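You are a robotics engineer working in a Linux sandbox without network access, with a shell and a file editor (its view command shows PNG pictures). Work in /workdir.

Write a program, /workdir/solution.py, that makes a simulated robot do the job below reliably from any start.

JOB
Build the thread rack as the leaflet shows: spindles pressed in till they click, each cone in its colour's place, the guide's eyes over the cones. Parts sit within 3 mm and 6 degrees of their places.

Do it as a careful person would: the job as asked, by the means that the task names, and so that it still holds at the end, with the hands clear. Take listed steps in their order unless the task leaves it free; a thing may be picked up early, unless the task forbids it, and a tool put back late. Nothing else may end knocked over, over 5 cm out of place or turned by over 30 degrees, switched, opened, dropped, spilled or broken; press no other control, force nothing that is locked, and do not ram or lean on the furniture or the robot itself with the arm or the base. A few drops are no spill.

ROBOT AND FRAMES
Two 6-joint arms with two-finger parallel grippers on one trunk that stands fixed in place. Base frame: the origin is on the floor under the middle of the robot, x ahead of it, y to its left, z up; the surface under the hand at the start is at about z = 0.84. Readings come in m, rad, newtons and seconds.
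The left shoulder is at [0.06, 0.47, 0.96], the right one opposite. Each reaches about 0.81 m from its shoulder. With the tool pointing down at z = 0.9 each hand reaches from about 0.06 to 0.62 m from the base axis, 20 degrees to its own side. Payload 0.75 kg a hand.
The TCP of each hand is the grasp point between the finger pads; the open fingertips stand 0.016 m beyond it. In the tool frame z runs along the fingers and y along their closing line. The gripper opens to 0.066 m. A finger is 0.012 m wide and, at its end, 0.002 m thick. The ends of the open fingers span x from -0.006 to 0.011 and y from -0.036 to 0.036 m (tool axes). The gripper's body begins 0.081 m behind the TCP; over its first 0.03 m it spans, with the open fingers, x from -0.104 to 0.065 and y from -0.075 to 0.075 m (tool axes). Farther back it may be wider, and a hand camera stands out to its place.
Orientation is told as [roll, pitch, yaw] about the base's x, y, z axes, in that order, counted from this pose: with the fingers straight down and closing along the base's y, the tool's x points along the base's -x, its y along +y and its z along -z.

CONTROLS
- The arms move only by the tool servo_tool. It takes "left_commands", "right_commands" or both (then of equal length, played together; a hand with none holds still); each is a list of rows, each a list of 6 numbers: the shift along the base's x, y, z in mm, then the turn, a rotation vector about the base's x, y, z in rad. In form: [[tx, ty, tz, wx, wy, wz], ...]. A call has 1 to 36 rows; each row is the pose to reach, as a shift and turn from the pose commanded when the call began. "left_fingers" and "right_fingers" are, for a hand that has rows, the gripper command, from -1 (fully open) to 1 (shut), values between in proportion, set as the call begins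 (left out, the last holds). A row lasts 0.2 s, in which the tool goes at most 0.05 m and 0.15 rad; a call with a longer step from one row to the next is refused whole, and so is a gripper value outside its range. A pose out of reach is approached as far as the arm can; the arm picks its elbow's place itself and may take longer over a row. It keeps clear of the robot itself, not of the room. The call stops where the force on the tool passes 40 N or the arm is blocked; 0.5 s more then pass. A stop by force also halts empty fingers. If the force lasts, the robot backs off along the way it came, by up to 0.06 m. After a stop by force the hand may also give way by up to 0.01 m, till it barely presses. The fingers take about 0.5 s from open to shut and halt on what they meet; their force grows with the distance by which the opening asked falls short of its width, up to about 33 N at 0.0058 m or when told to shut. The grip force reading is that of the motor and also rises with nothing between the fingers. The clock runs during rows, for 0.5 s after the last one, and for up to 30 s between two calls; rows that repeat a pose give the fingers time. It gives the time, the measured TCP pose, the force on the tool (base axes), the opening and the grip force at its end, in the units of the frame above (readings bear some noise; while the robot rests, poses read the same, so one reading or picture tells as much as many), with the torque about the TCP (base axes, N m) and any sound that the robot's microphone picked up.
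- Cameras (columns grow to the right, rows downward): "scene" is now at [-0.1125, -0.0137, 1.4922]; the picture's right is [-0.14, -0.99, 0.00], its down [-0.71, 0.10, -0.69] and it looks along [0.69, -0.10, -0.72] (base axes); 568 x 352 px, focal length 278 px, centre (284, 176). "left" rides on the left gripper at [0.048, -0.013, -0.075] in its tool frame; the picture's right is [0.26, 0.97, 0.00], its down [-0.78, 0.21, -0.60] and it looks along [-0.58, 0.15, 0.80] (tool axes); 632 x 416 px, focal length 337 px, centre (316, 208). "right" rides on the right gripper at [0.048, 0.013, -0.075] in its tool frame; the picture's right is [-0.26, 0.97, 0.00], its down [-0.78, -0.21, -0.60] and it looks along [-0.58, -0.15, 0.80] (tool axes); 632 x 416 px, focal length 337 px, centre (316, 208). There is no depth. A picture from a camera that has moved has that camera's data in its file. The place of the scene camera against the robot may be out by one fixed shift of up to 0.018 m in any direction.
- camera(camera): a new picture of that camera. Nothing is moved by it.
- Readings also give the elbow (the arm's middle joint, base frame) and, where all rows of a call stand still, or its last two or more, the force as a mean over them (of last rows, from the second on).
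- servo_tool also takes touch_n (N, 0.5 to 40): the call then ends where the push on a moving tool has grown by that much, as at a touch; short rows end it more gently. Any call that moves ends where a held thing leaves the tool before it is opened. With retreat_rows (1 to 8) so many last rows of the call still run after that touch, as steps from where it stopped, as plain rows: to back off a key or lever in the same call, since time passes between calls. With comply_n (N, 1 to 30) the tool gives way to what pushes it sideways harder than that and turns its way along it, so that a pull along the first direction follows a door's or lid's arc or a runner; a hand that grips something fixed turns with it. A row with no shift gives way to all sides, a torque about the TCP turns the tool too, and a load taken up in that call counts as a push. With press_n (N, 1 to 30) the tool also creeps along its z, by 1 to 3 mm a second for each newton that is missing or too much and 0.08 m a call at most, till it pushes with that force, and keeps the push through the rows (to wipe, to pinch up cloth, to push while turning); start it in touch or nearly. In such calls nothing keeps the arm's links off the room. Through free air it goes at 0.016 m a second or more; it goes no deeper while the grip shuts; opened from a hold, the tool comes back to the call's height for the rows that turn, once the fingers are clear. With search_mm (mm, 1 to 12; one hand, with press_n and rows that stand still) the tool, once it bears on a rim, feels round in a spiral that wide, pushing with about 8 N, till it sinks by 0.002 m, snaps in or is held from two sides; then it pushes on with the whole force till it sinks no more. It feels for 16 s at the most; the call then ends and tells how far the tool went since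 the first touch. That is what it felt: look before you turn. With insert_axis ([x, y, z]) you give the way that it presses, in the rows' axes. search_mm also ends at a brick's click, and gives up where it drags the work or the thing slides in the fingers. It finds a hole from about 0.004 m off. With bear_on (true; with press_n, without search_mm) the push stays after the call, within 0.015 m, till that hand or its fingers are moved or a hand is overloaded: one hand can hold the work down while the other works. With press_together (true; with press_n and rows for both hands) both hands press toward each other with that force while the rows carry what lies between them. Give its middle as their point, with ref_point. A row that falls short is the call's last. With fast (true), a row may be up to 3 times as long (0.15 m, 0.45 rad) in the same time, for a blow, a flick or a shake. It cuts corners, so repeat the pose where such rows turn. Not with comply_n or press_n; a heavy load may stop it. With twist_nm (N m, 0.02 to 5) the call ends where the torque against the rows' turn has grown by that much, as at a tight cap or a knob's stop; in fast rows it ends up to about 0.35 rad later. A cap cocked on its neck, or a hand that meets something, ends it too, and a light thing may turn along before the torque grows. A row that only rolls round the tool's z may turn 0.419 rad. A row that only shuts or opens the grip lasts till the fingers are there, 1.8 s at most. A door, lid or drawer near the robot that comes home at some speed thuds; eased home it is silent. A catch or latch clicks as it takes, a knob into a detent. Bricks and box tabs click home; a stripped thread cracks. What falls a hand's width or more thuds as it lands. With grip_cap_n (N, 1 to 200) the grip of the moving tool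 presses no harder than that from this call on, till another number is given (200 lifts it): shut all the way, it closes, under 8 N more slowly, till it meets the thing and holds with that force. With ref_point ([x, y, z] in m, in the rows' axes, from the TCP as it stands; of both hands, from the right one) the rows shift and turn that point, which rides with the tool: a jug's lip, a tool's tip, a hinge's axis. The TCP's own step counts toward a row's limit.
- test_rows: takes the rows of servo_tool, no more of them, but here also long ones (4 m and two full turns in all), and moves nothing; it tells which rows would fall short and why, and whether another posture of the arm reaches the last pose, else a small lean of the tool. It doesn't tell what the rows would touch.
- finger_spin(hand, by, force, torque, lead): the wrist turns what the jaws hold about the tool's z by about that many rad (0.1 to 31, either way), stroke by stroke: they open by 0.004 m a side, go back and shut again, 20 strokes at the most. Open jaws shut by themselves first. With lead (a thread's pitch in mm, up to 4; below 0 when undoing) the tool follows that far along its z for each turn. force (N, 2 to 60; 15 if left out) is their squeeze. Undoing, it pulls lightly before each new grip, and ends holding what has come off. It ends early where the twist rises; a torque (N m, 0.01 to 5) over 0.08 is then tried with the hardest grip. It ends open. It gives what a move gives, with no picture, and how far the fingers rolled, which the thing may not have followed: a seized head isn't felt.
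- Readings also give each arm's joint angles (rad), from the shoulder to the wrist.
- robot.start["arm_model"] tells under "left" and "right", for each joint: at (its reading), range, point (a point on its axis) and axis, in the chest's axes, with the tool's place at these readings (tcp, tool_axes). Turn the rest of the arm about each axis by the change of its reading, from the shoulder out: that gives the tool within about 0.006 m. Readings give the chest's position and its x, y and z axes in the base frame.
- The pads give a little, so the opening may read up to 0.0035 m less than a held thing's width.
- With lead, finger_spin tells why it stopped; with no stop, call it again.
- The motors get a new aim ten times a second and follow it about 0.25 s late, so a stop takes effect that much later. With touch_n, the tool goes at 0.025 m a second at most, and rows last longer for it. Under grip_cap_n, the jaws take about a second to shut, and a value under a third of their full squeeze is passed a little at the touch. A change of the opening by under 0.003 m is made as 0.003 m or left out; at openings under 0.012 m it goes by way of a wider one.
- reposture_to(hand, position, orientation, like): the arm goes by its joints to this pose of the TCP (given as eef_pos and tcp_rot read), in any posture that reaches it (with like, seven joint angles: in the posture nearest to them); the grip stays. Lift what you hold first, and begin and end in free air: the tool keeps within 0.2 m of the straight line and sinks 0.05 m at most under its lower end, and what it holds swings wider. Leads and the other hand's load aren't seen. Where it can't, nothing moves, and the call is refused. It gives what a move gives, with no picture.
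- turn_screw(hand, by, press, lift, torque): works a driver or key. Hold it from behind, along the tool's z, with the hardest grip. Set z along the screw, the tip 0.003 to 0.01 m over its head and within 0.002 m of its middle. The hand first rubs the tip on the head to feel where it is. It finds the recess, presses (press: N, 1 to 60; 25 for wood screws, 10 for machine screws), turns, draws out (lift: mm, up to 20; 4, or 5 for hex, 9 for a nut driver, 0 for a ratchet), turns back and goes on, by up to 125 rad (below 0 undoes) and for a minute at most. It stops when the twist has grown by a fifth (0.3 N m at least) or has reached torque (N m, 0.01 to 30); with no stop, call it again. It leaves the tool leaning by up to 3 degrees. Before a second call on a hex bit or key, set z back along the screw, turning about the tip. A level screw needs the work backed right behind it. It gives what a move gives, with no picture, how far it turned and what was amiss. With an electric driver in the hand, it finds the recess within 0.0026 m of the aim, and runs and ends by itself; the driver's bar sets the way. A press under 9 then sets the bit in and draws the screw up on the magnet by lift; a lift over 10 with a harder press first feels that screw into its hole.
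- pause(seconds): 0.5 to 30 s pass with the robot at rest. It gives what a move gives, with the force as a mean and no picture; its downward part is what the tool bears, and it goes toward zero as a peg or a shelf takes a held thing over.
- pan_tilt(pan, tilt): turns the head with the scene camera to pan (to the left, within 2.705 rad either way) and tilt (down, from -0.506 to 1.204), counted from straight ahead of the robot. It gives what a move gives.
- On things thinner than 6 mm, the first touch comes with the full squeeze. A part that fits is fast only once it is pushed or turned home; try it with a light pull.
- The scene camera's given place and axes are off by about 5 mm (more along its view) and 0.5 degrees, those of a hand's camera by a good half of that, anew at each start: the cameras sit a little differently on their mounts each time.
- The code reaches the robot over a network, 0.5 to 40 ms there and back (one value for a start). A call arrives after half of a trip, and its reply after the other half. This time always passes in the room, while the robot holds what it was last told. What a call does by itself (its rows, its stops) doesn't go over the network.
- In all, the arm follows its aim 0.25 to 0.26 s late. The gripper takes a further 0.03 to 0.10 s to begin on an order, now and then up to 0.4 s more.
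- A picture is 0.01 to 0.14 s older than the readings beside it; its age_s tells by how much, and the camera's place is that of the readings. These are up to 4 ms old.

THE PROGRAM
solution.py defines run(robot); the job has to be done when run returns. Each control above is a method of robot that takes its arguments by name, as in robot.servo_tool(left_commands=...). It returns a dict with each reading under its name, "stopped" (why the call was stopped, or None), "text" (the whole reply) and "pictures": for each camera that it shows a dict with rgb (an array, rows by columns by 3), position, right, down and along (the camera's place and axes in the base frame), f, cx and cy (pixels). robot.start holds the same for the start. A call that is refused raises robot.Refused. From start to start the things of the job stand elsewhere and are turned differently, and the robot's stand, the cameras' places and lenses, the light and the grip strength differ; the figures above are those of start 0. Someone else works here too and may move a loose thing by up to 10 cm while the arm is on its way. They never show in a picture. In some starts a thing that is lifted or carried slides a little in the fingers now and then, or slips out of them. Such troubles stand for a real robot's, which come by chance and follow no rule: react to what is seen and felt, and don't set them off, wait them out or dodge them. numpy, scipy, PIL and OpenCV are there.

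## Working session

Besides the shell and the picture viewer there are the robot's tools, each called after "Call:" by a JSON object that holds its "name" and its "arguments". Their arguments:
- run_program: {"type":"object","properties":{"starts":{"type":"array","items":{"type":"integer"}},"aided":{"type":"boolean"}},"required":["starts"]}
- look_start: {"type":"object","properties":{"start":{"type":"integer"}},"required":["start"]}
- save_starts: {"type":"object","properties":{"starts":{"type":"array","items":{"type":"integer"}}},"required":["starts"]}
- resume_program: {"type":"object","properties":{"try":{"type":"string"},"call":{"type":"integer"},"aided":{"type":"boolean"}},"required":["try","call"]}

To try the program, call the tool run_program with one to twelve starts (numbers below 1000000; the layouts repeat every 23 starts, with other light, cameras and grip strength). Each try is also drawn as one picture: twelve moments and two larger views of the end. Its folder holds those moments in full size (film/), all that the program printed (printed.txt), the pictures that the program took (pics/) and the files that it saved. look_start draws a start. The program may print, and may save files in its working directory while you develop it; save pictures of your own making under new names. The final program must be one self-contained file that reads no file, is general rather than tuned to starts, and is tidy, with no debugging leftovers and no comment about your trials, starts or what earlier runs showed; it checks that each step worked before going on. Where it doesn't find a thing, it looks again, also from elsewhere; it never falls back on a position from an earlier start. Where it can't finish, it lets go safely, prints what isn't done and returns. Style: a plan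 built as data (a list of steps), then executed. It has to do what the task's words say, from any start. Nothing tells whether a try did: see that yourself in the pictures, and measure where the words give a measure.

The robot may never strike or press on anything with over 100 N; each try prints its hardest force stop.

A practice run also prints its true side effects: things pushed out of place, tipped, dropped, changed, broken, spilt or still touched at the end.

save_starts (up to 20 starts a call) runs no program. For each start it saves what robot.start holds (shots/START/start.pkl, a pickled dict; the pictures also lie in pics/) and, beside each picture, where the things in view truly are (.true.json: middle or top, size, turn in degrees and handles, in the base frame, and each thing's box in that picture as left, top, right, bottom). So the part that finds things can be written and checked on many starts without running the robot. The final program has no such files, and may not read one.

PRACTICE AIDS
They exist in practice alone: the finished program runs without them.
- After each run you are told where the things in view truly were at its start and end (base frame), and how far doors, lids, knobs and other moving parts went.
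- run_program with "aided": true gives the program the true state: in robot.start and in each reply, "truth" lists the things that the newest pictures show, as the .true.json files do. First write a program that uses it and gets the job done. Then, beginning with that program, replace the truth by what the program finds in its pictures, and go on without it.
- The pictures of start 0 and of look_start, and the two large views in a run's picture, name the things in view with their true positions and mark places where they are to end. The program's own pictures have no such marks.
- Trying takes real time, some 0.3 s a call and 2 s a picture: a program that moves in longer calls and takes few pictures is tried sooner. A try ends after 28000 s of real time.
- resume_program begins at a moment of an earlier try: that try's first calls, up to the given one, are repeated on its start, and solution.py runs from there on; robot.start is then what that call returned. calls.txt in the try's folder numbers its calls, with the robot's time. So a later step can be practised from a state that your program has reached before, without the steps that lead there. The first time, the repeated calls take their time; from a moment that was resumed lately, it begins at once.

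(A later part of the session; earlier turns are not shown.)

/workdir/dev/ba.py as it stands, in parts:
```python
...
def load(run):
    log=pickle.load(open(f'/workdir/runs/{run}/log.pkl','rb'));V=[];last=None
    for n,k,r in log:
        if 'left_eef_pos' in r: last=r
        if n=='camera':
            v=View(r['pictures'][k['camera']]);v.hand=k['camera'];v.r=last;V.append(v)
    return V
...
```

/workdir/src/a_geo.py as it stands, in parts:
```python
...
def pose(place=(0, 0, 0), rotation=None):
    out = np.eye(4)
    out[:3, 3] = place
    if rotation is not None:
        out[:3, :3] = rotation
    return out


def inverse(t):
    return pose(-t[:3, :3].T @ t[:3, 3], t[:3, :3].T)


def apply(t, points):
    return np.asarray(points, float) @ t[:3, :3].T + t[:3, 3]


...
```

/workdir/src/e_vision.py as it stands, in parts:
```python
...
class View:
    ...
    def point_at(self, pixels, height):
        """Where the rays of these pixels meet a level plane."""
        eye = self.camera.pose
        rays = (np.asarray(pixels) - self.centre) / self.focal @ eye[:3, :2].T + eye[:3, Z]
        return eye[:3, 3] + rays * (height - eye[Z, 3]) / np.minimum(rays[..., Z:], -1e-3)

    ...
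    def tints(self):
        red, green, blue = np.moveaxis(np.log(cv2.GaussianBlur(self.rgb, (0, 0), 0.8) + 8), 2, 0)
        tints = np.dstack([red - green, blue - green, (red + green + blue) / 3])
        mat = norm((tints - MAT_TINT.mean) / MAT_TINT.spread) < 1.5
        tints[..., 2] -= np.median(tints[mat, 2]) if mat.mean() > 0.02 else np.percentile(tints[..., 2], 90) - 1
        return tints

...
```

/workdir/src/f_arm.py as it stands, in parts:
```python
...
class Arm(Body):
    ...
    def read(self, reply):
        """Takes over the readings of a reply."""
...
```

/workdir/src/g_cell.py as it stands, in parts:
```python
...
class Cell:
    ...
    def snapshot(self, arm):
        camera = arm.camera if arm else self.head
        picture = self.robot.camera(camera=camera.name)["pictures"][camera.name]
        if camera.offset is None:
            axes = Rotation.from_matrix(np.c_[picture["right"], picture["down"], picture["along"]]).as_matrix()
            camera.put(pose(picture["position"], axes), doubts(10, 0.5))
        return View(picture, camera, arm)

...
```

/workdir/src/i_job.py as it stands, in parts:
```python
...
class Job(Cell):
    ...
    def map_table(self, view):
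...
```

```bash
cd /workdir; cat dev/lib.py dev/dbg.py dev/t1.py dev/lg.py; cat mont.py zoom.py; ls runs; ls shots/0 shots/0/pics; cat shots/0/pics/*scene*.true.json | head -c 3000
```

```text
import glob,pickle,sys,json,time,os
for _f in sorted(glob.glob('/workdir/src/*.py')): exec(compile(open(_f).read(),_f,'exec'))
np.set_printoptions(precision=2,suppress=True,linewidth=180)
def sheet(ims,out,cols=3,sc=.5):
    ims=[cv2.resize(i,None,fx=sc,fy=sc,interpolation=cv2.INTER_AREA) for i in ims]
    h=max(i.shape[0] for i in ims); w=max(i.shape[1] for i in ims);rows=(len(ims)+cols-1)//cols
    M=np.zeros((rows*h,cols*w,3),np.uint8)
    for k,i in enumerate(ims): M[k//cols*h:k//cols*h+i.shape[0],k%cols*w:k%cols*w+i.shape[1]]=i
    cv2.imwrite(out,M)
exec(open('/workdir/dev/dbg.py').read())
def overlay(cell,view,sc=2):
    im=cv2.resize((255*(view.rgb[...,::-1]/255)**.8).astype(np.uint8),None,fx=sc,fy=sc,interpolation=cv2.INTER_CUBIC)
    bodies=cell.located+([f for a in cell.arms for f in a.fingers.values()] if view.arm else [])
    placed=[(b,(b.shape,b.pose,b.rim)) for b in bodies]
    for b in bodies:
        tr=view.trace(b.shape,b.pose,cell.blockers(view.arm)+[p for o,p in placed if o is not b])
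        if not len(tr.points): continue
        uv=view.project(apply(b.pose,tr.points));s=view.sights.get(b,(0,0))
        c=(0,255,0) if s[0]>.3 else (0,0,255)
        for p in uv: im[int(round(p[1]*sc+(sc-1)/2)):,int(round(p[0]*sc+(sc-1)/2)):][:sc//2+1,:sc//2+1]=c
        if len(uv)>10: cv2.putText(im,'%d/%d'%(s[0]*100,s[1]),tuple((uv.min(0)*sc).astype(int)),0,.25*sc,(255,0,255),1,cv2.LINE_AA)
    return im
TRUE_NAMES={'pad':'cone pad','holder':'cone holder','cone':'cone of thread','mast':'square mast','guide':'thread guide','spindle':'spindle','base':'thread rack base'}
def truth_error(t,truth):
    c=[x for x in truth if x['name']==TRUE_NAMES.get(t.name.split()[-1])]
    if not c or t.offset is None: return None
    x=min(c,key=lambda x:norm(t.middle-x['centre']));return (t.middle-x['centre'])*1000,lean(t.pose)/DEG,x['tilt']
exec(open('lib.py').read())
class R: pass
ims=[]
for s in map(int,sys.argv[1:]):
    r=R();r.start=st=pickle.load(open(f'../shots/{s}/start.pkl','rb'));r.camera=lambda camera:st
    truth=json.load(open(glob.glob(f'../shots/{s}/pics/*scene.true.json')[0]))['things']
    j=Job(r);t0=time.time();v=j.snapshot(None)
    tg=j.try_guess;log=[]
    def spy(view,thing,*a):
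        o=tg(view,thing,*a);log.append('%s:%.2f'%(thing.name[:3],o[0]));return o
    j.try_guess=spy
    try: j.map_table(v)
    except Trouble as e: print(s,e);continue
    print(s,'%.1fs'%(time.time()-t0),' '.join(log))
    print('   ',' '.join('%s%s'%(t.name[:3],'?' if t.offset is None else truth_error(t,truth)[0].round().astype(int)) for t in j.things if t.name not in('stand','board','spindle') and (t.offset is None or truth_error(t,truth))))
    ims.append(overlay(j,v,3))
sheet(ims,'../v/a.png',2,.55)
import pickle,sys,numpy as np
np.set_printoptions(precision=1,suppress=True,linewidth=200)
L=pickle.load(open(f'/workdir/runs/{sys.argv[1]}/log.pkl','rb'));h=sys.argv[2]
for i,(n,k,r) in enumerate(L):
    if h+'_eef_pos' in r: print(i,n[:6],r['t'],np.array(k[h+'_commands'][-1][:3]) if h+'_commands' in k else '',r[h+'_eef_pos'],r[h+'_force'],r[h+'_wrist_torque'],r[h+'_gripper_width'],r[h+'_finger_force'],[l for l in r['text'].split('\n') if not l.startswith(('left','right','chest','head','t:'))])
import sys,cv2,numpy as np
def mont(files,out,cols=3,scale=1.0,crop=None,label=True):
    ims=[]
    for f in files:
        im=cv2.imread(f)
        if crop: im=im[crop[1]:crop[3],crop[0]:crop[2]]
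        im=cv2.resize(im,None,fx=scale,fy=scale,interpolation=cv2.INTER_CUBIC if scale>1 else cv2.INTER_AREA)
        if label: cv2.putText(im,f[-34:],(4,14),cv2.FONT_HERSHEY_SIMPLEX,0.45,(0,255,255),1)
        ims.append(im)
    h=max(i.shape[0] for i in ims); w=max(i.shape[1] for i in ims)
    rows=(len(ims)+cols-1)//cols
    M=np.zeros((rows*h,cols*w,3),np.uint8)
    for k,i in enumerate(ims): M[k//cols*h:k//cols*h+i.shape[0],k%cols*w:k%cols*w+i.shape[1]]=i
    cv2.imwrite(out,M)
if __name__=='__main__':
    mont(sys.argv[4:],sys.argv[1],int(sys.argv[2]),float(sys.argv[3]))
import cv2,numpy as np
def zoom(items,out,cols=3,size=480,gamma=1.0):
    ims=[]
    for f,cx,cy,r in items:
        im=cv2.imread(f) if isinstance(f,str) else f
        s=size/(2*r)
        M=np.array([[s,0,-(cx-r)*s],[0,s,-(cy-r)*s]])
        z=cv2.warpAffine(im,M,(size,size),flags=cv2.INTER_CUBIC)
        z=(255*(z/255.)**gamma).astype(np.uint8)
        ims.append(z)
    rows=(len(ims)+cols-1)//cols
    M=np.zeros((rows*size,cols*size,3),np.uint8)
    for k,i in enumerate(ims): M[k//cols*size:(k//cols+1)*size,k%cols*size:(k%cols+1)*size]=i
    cv2.imwrite(out,M)
003_start4
004_start0
005_start0
006_start0
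007_start0
008_start0
009_start0
010_start0
shots/0:
pics
start.pkl

shots/0/pics:
000_left.json
000_left.png
000_left.true.json
000_right.json
000_right.png
000_right.true.json
000_scene.json
000_scene.png
000_scene.true.json
{"time_s": 0.0, "things": [{"name": "cone pad", "centre": [0.33, 0.235, 0.855], "size": [0.056, 0.056, 0.009], "yaw": 109.0, "tilt": 0, "foot_top_z": [0.851, 0.86], "box": [155, 223, 179, 244]}, {"name": "cone holder", "centre": [0.515, -0.251, 0.869], "size": [0.038, 0.038, 0.036], "yaw": -86.0, "tilt": 0, "foot_top_z": [0.851, 0.887], "box": [324, 156, 336, 172]}, {"name": "cone pad", "centre": [0.39, 0.335, 0.844], "size": [0.056, 0.056, 0.009], "yaw": -67.0, "tilt": 0, "foot_top_z": [0.84, 0.849], "box": [123, 212, 145, 231]}, {"name": "cone holder", "centre": [0.397, -0.29, 0.869], "size": [0.038, 0.038, 0.036], "yaw": -49.0, "tilt": 0, "foot_top_z": [0.851, 0.887], "box": [346, 182, 360, 198]}, {"name": "cone pad", "centre": [0.606, 0.165, 0.855], "size": [0.056, 0.056, 0.009], "yaw": 38.0, "tilt": 0, "foot_top_z": [0.851, 0.86], "box": [192, 154, 210, 167]}, {"name": "cone holder", "centre": [0.622, -0.303, 0.865], "size": [0.038, 0.038, 0.036], "yaw": 106.0, "tilt": 29, "foot_top_z": [0.837, 0.892], "box": [332, 136, 341, 148]}, {"name": "cone of thread", "centre": [0.555, -0.37, 0.904], "size": [0.055, 0.055, 0.106], "yaw": -90.0, "tilt": 0, "foot_top_z": [0.851, 0.957], "box": [353, 129, 373, 161]}, {"name": "cone of thread", "centre": [0.321, -0.546, 0.863], "size": [0.055, 0.055, 0.106], "yaw": -173.0, "tilt": 96, "foot_top_z": [0.819, 0.907], "box": [428, 191, 466, 214]}, {"name": "cone of thread", "centre": [0.46, -0.37, 0.904], "size": [0.055, 0.055, 0.106], "yaw": -90.0, "tilt": 0, "foot_top_z": [0.851, 0.957], "box": [362, 148, 385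, 181]}, {"name": "square mast", "centre": [0.51, 0.235, 0.951], "size": [0.012, 0.012, 0.2], "yaw": -90.0, "tilt": 0, "foot_top_z": [0.851, 1.051], "box": [152, 130, 176, 179]}, {"name": "thread guide", "centre": [0.374, -0.09, 0.862], "size": [0.188, 0.084, 0.022], "yaw": -90.0, "tilt": 0, "foot_top_z": [0.851, 0.873], "box": [254, 191, 322, 222]}, {"name": "spindle", "centre": [0.365, 0.09, 0.896], "size": [0.01, 0.01, 0.09], "yaw": -90.0, "tilt": 0, "foot_top_z": [0.851, 0.941], "box": [216, 195, 224, 214]}, {"name": "spindle", "centre": [0.46, 0.09, 0.896], "size": [0.01, 0.01, 0.09], "yaw": -90.0, "tilt": 0, "foot_top_z": [0.851, 0.941], "box": [217, 169, 224, 188]}, {"name": "spindle", "centre": [0.555, 0.09, 0.896], "size": [0.01, 0.01, 0.09], "yaw": -90.0, "tilt": 0, "foot_top_z": [0.851, 0.941], "box": [218, 147, 225, 166]}, {"name": "thread kit board", "centre": [0.46, -0.09, 0.86], "size": [0.72, 0.3, 0.041], "yaw": -90.0, "tilt": 0, "foot_top_z": [0.84, 0.881], "box": [153, 144, 416, 245]}, {"name": "thread rack base", "centre": [0.525, -0.09, 0.873], "size": [0.25, 0.12, 0.044], "yaw": -90.0, "tilt": 0, "foot_top_z": [0.851, 0.895], "box": [240, 149, 323, 188]}]}
```

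View /workdir/start0/pics/000_scene.png

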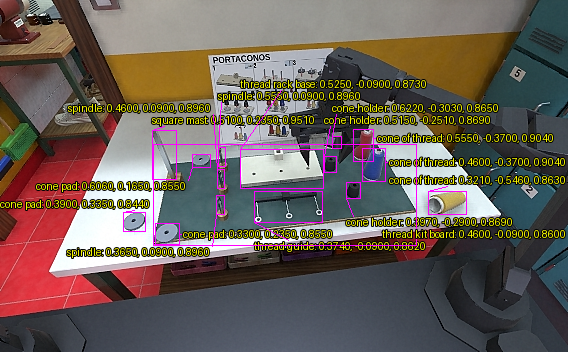

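View /workdir/v/a.png

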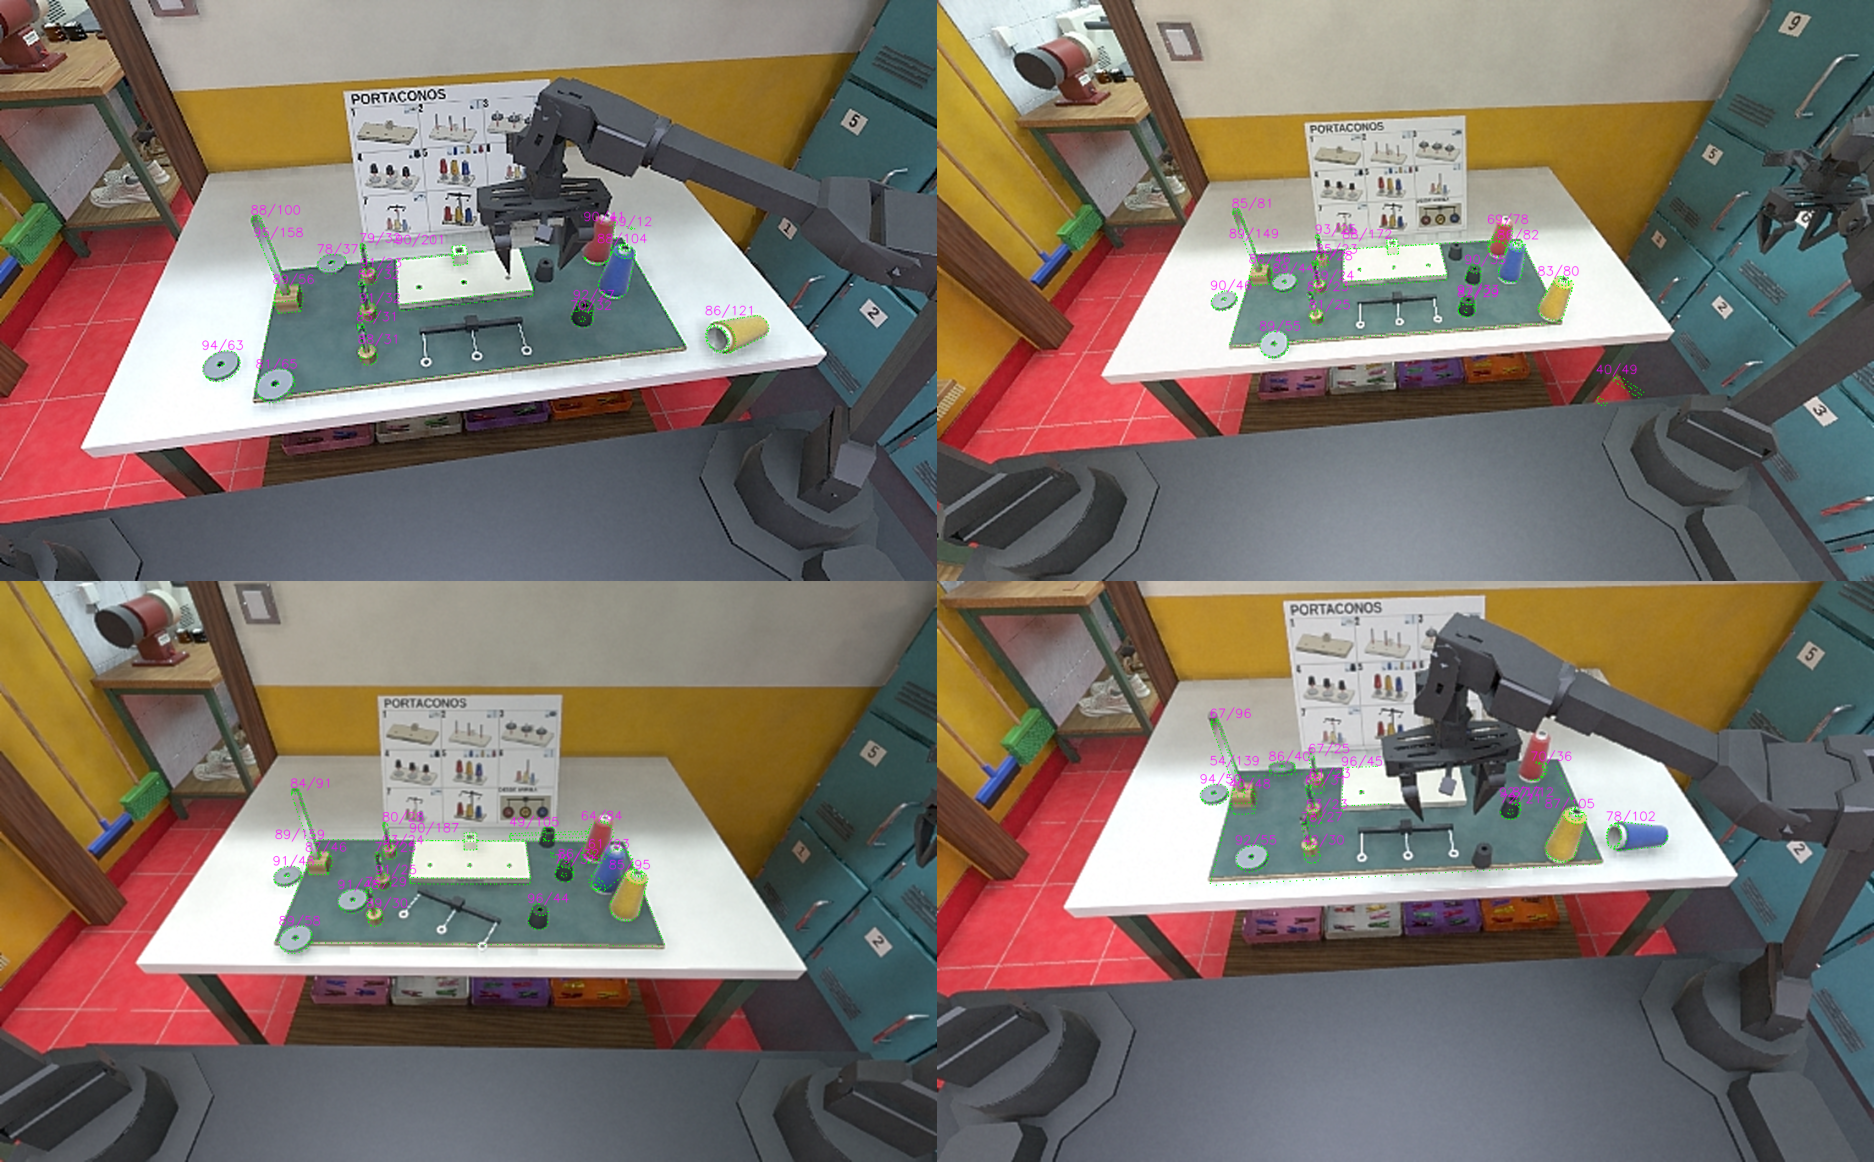

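```bash
cd /workdir/dev; cat > tb.py <<'EOF'
exec(open('lib.py').read())
class R: pass
for s in (0,3,4,12):
    r=R();r.start=st=pickle.load(open(f'../shots/{s}/start.pkl','rb'));r.camera=lambda camera:st
    j=Job(r);v=j.snapshot(None)
    try: j.map_table(v)
    except Trouble as e: print(e);continue
    m=((v.tints[...,2]>0.6)&(np.abs(v.tints[...,0])<0.15)&(np.abs(v.tints[...,1])<0.15))
    rows,cols=np.nonzero(m);p=apply(inverse(j.board.pose),v.point_at(np.c_[cols,rows],TABLE))
    k=(np.abs(p[:,1])<0.8)&(p[:,0]<0.1)&(p[:,0]>-0.3)
    print(s,j.board.pose[:3,3],np.percentile(p[k,0],[0.2,1]),np.percentile(p[k,1],[0.2,1,99,99.8]))
    if s==0: print(apply(inverse(j.board.pose),v.point_at(np.array([[137,115],[450,95]]),TABLE)))
EOF
python3 tb.py 2>&1 | tail; grep -n "def \|class " ../runs/010_start0/*.py 2>/dev/null | head -0; cat h0.py | head -50
```

```text
0 [ 0.46 -0.09  0.85] [-0.21 -0.21] [-0.74 -0.59  0.59  0.6 ]
[[ 0.48  0.53 -0.01]
 [ 0.44 -0.82 -0.01]]
3 [ 0.51 -0.04  0.85] [-0.21 -0.2 ] [-0.6  -0.59  0.59  0.6 ]
4 [0.51 0.01 0.85] [-0.21 -0.2 ] [-0.6  -0.59  0.59  0.6 ]
12 [ 0.47 -0.19  0.85] [-0.21 -0.21] [-0.72 -0.59  0.59  0.6 ]
class Log:
    def __init__(s,robot):
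        s.robot=robot;s.log=[('start',{},robot.start)];s.r=robot.start;s.cmd={}
    def __getattr__(s,n):
        def f(**k):
            try: r=getattr(s.robot,n)(**k)
            except s.robot.Refused as e:
                print('REFUSED',n,e);return None
            s.log.append((n,k,r))
            if 'left_eef_pos' in r: s.r=r
            if r.get('stopped'): print('STOPPED',r['stopped'])
            return r
        return f
    def save(s): pickle.dump(s.log,open('log.pkl','wb'))
    def posture(s,h,T,flip=False):
        q=ik(h,T,flip)
        if q is None: print('unreach');return
        r=s.reposture_to(hand=h,position=T[:3,3].tolist(),orientation=rpy(T[:3,:3]).tolist(),like=np.insert(q,2,0).tolist())
        if r: s.cmd[h]=T
        return r
    def rows(s,h,Ts,**k):
        C=s.cmd[h]
        rows=[np.r_[(T[:3,3]-C[:3,3])*1000,vr(T[:3,:3]@C[:3,:3].T)].tolist() for T in Ts]
        r=s.servo_tool(**{h+'_commands':rows},**k)
        if r: s.cmd[h]=Ts[-1]
        return r
    def go(s,h,T,step=.03,hold=0,**k):
        C=s.cmd[h];d=T[:3,3]-C[:3,3];w=vr(T[:3,:3]@C[:3,:3].T)
        n=max(1,int(np.ceil(max(np.linalg.norm(d)/step,np.linalg.norm(w)/.12))))
        return s.rows(h,[pose(rv(w*i/n)@C[:3,:3],C[:3,3]+d*i/n) for i in range(1,n+1)]+[T]*hold,**k)
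    def err(s,h,tag=''):
        T=read_T(s.r,h);C=s.cmd[h];q=ik(h,C)
        print(tag,'t%.1f'%s.r['t'],'dp',((T[:3,3]-C[:3,3])*1000).round(1),'dw',np.degrees(vr(T[:3,:3]@C[:3,:3].T)).round(2),'dq',None if q is None else ((read_q(s.r,h)-q)*1000).round(),'F',s.r[h+'_force'],'w',s.r[h+'_gripper_width'],s.r[h+'_finger_force'])
def G(h,p,daz,tilt,top=True):
    rad=np.arctan2(p[1]-SH[h][1],p[0]-.06)
    return pose(grip_rot(rad+np.radians(daz),np.radians(tilt),top),p)
np.set_printoptions(precision=4,suppress=True,linewidth=160)
MOUNT={'right':pose(np.array([[-.257,.967,0],[-.776,-.207,-.596],[-.576,-.152,.803]]).T,[.0487,.013,-.075]),'left':pose(np.array([[.257,.967,0],[-.776,.207,-.596],[-.576,.152,.803]]).T,[.0487,-.013,-.075])}
def watch(h,p,daz,tilt,back):
    T=G(h,p,daz,tilt);T[:3,3]=np.array(p)-T[:3,:3]@(MOUNT[h][:3,3]+MOUNT[h][:3,2]*back);return T
def true(L,name,near):
    c=[t for t in L.r['truth'] if t['name']==name];return min(c,key=lambda t:np.linalg.norm(np.array(t['centre'])-near))
def up(T,dz,dx=0,dy=0): return pose(T[:3,:3],T[:3,3]+[dx,dy,dz])
def reach(L,h,T,n=3):
    for i in range(n):
        M=read_T(L.r,h);C=L.cmd[h]
        L.go(h,pose(rv(vr(T[:3,:3]@M[:3,:3].T))@C[:3,:3],C[:3,3]+T[:3,3]-M[:3,3]))
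def say(r):
    print('  >',[l for l in r['text'].split('\n') if not l.startswith(('left','right','chest','head','t:'))])
```

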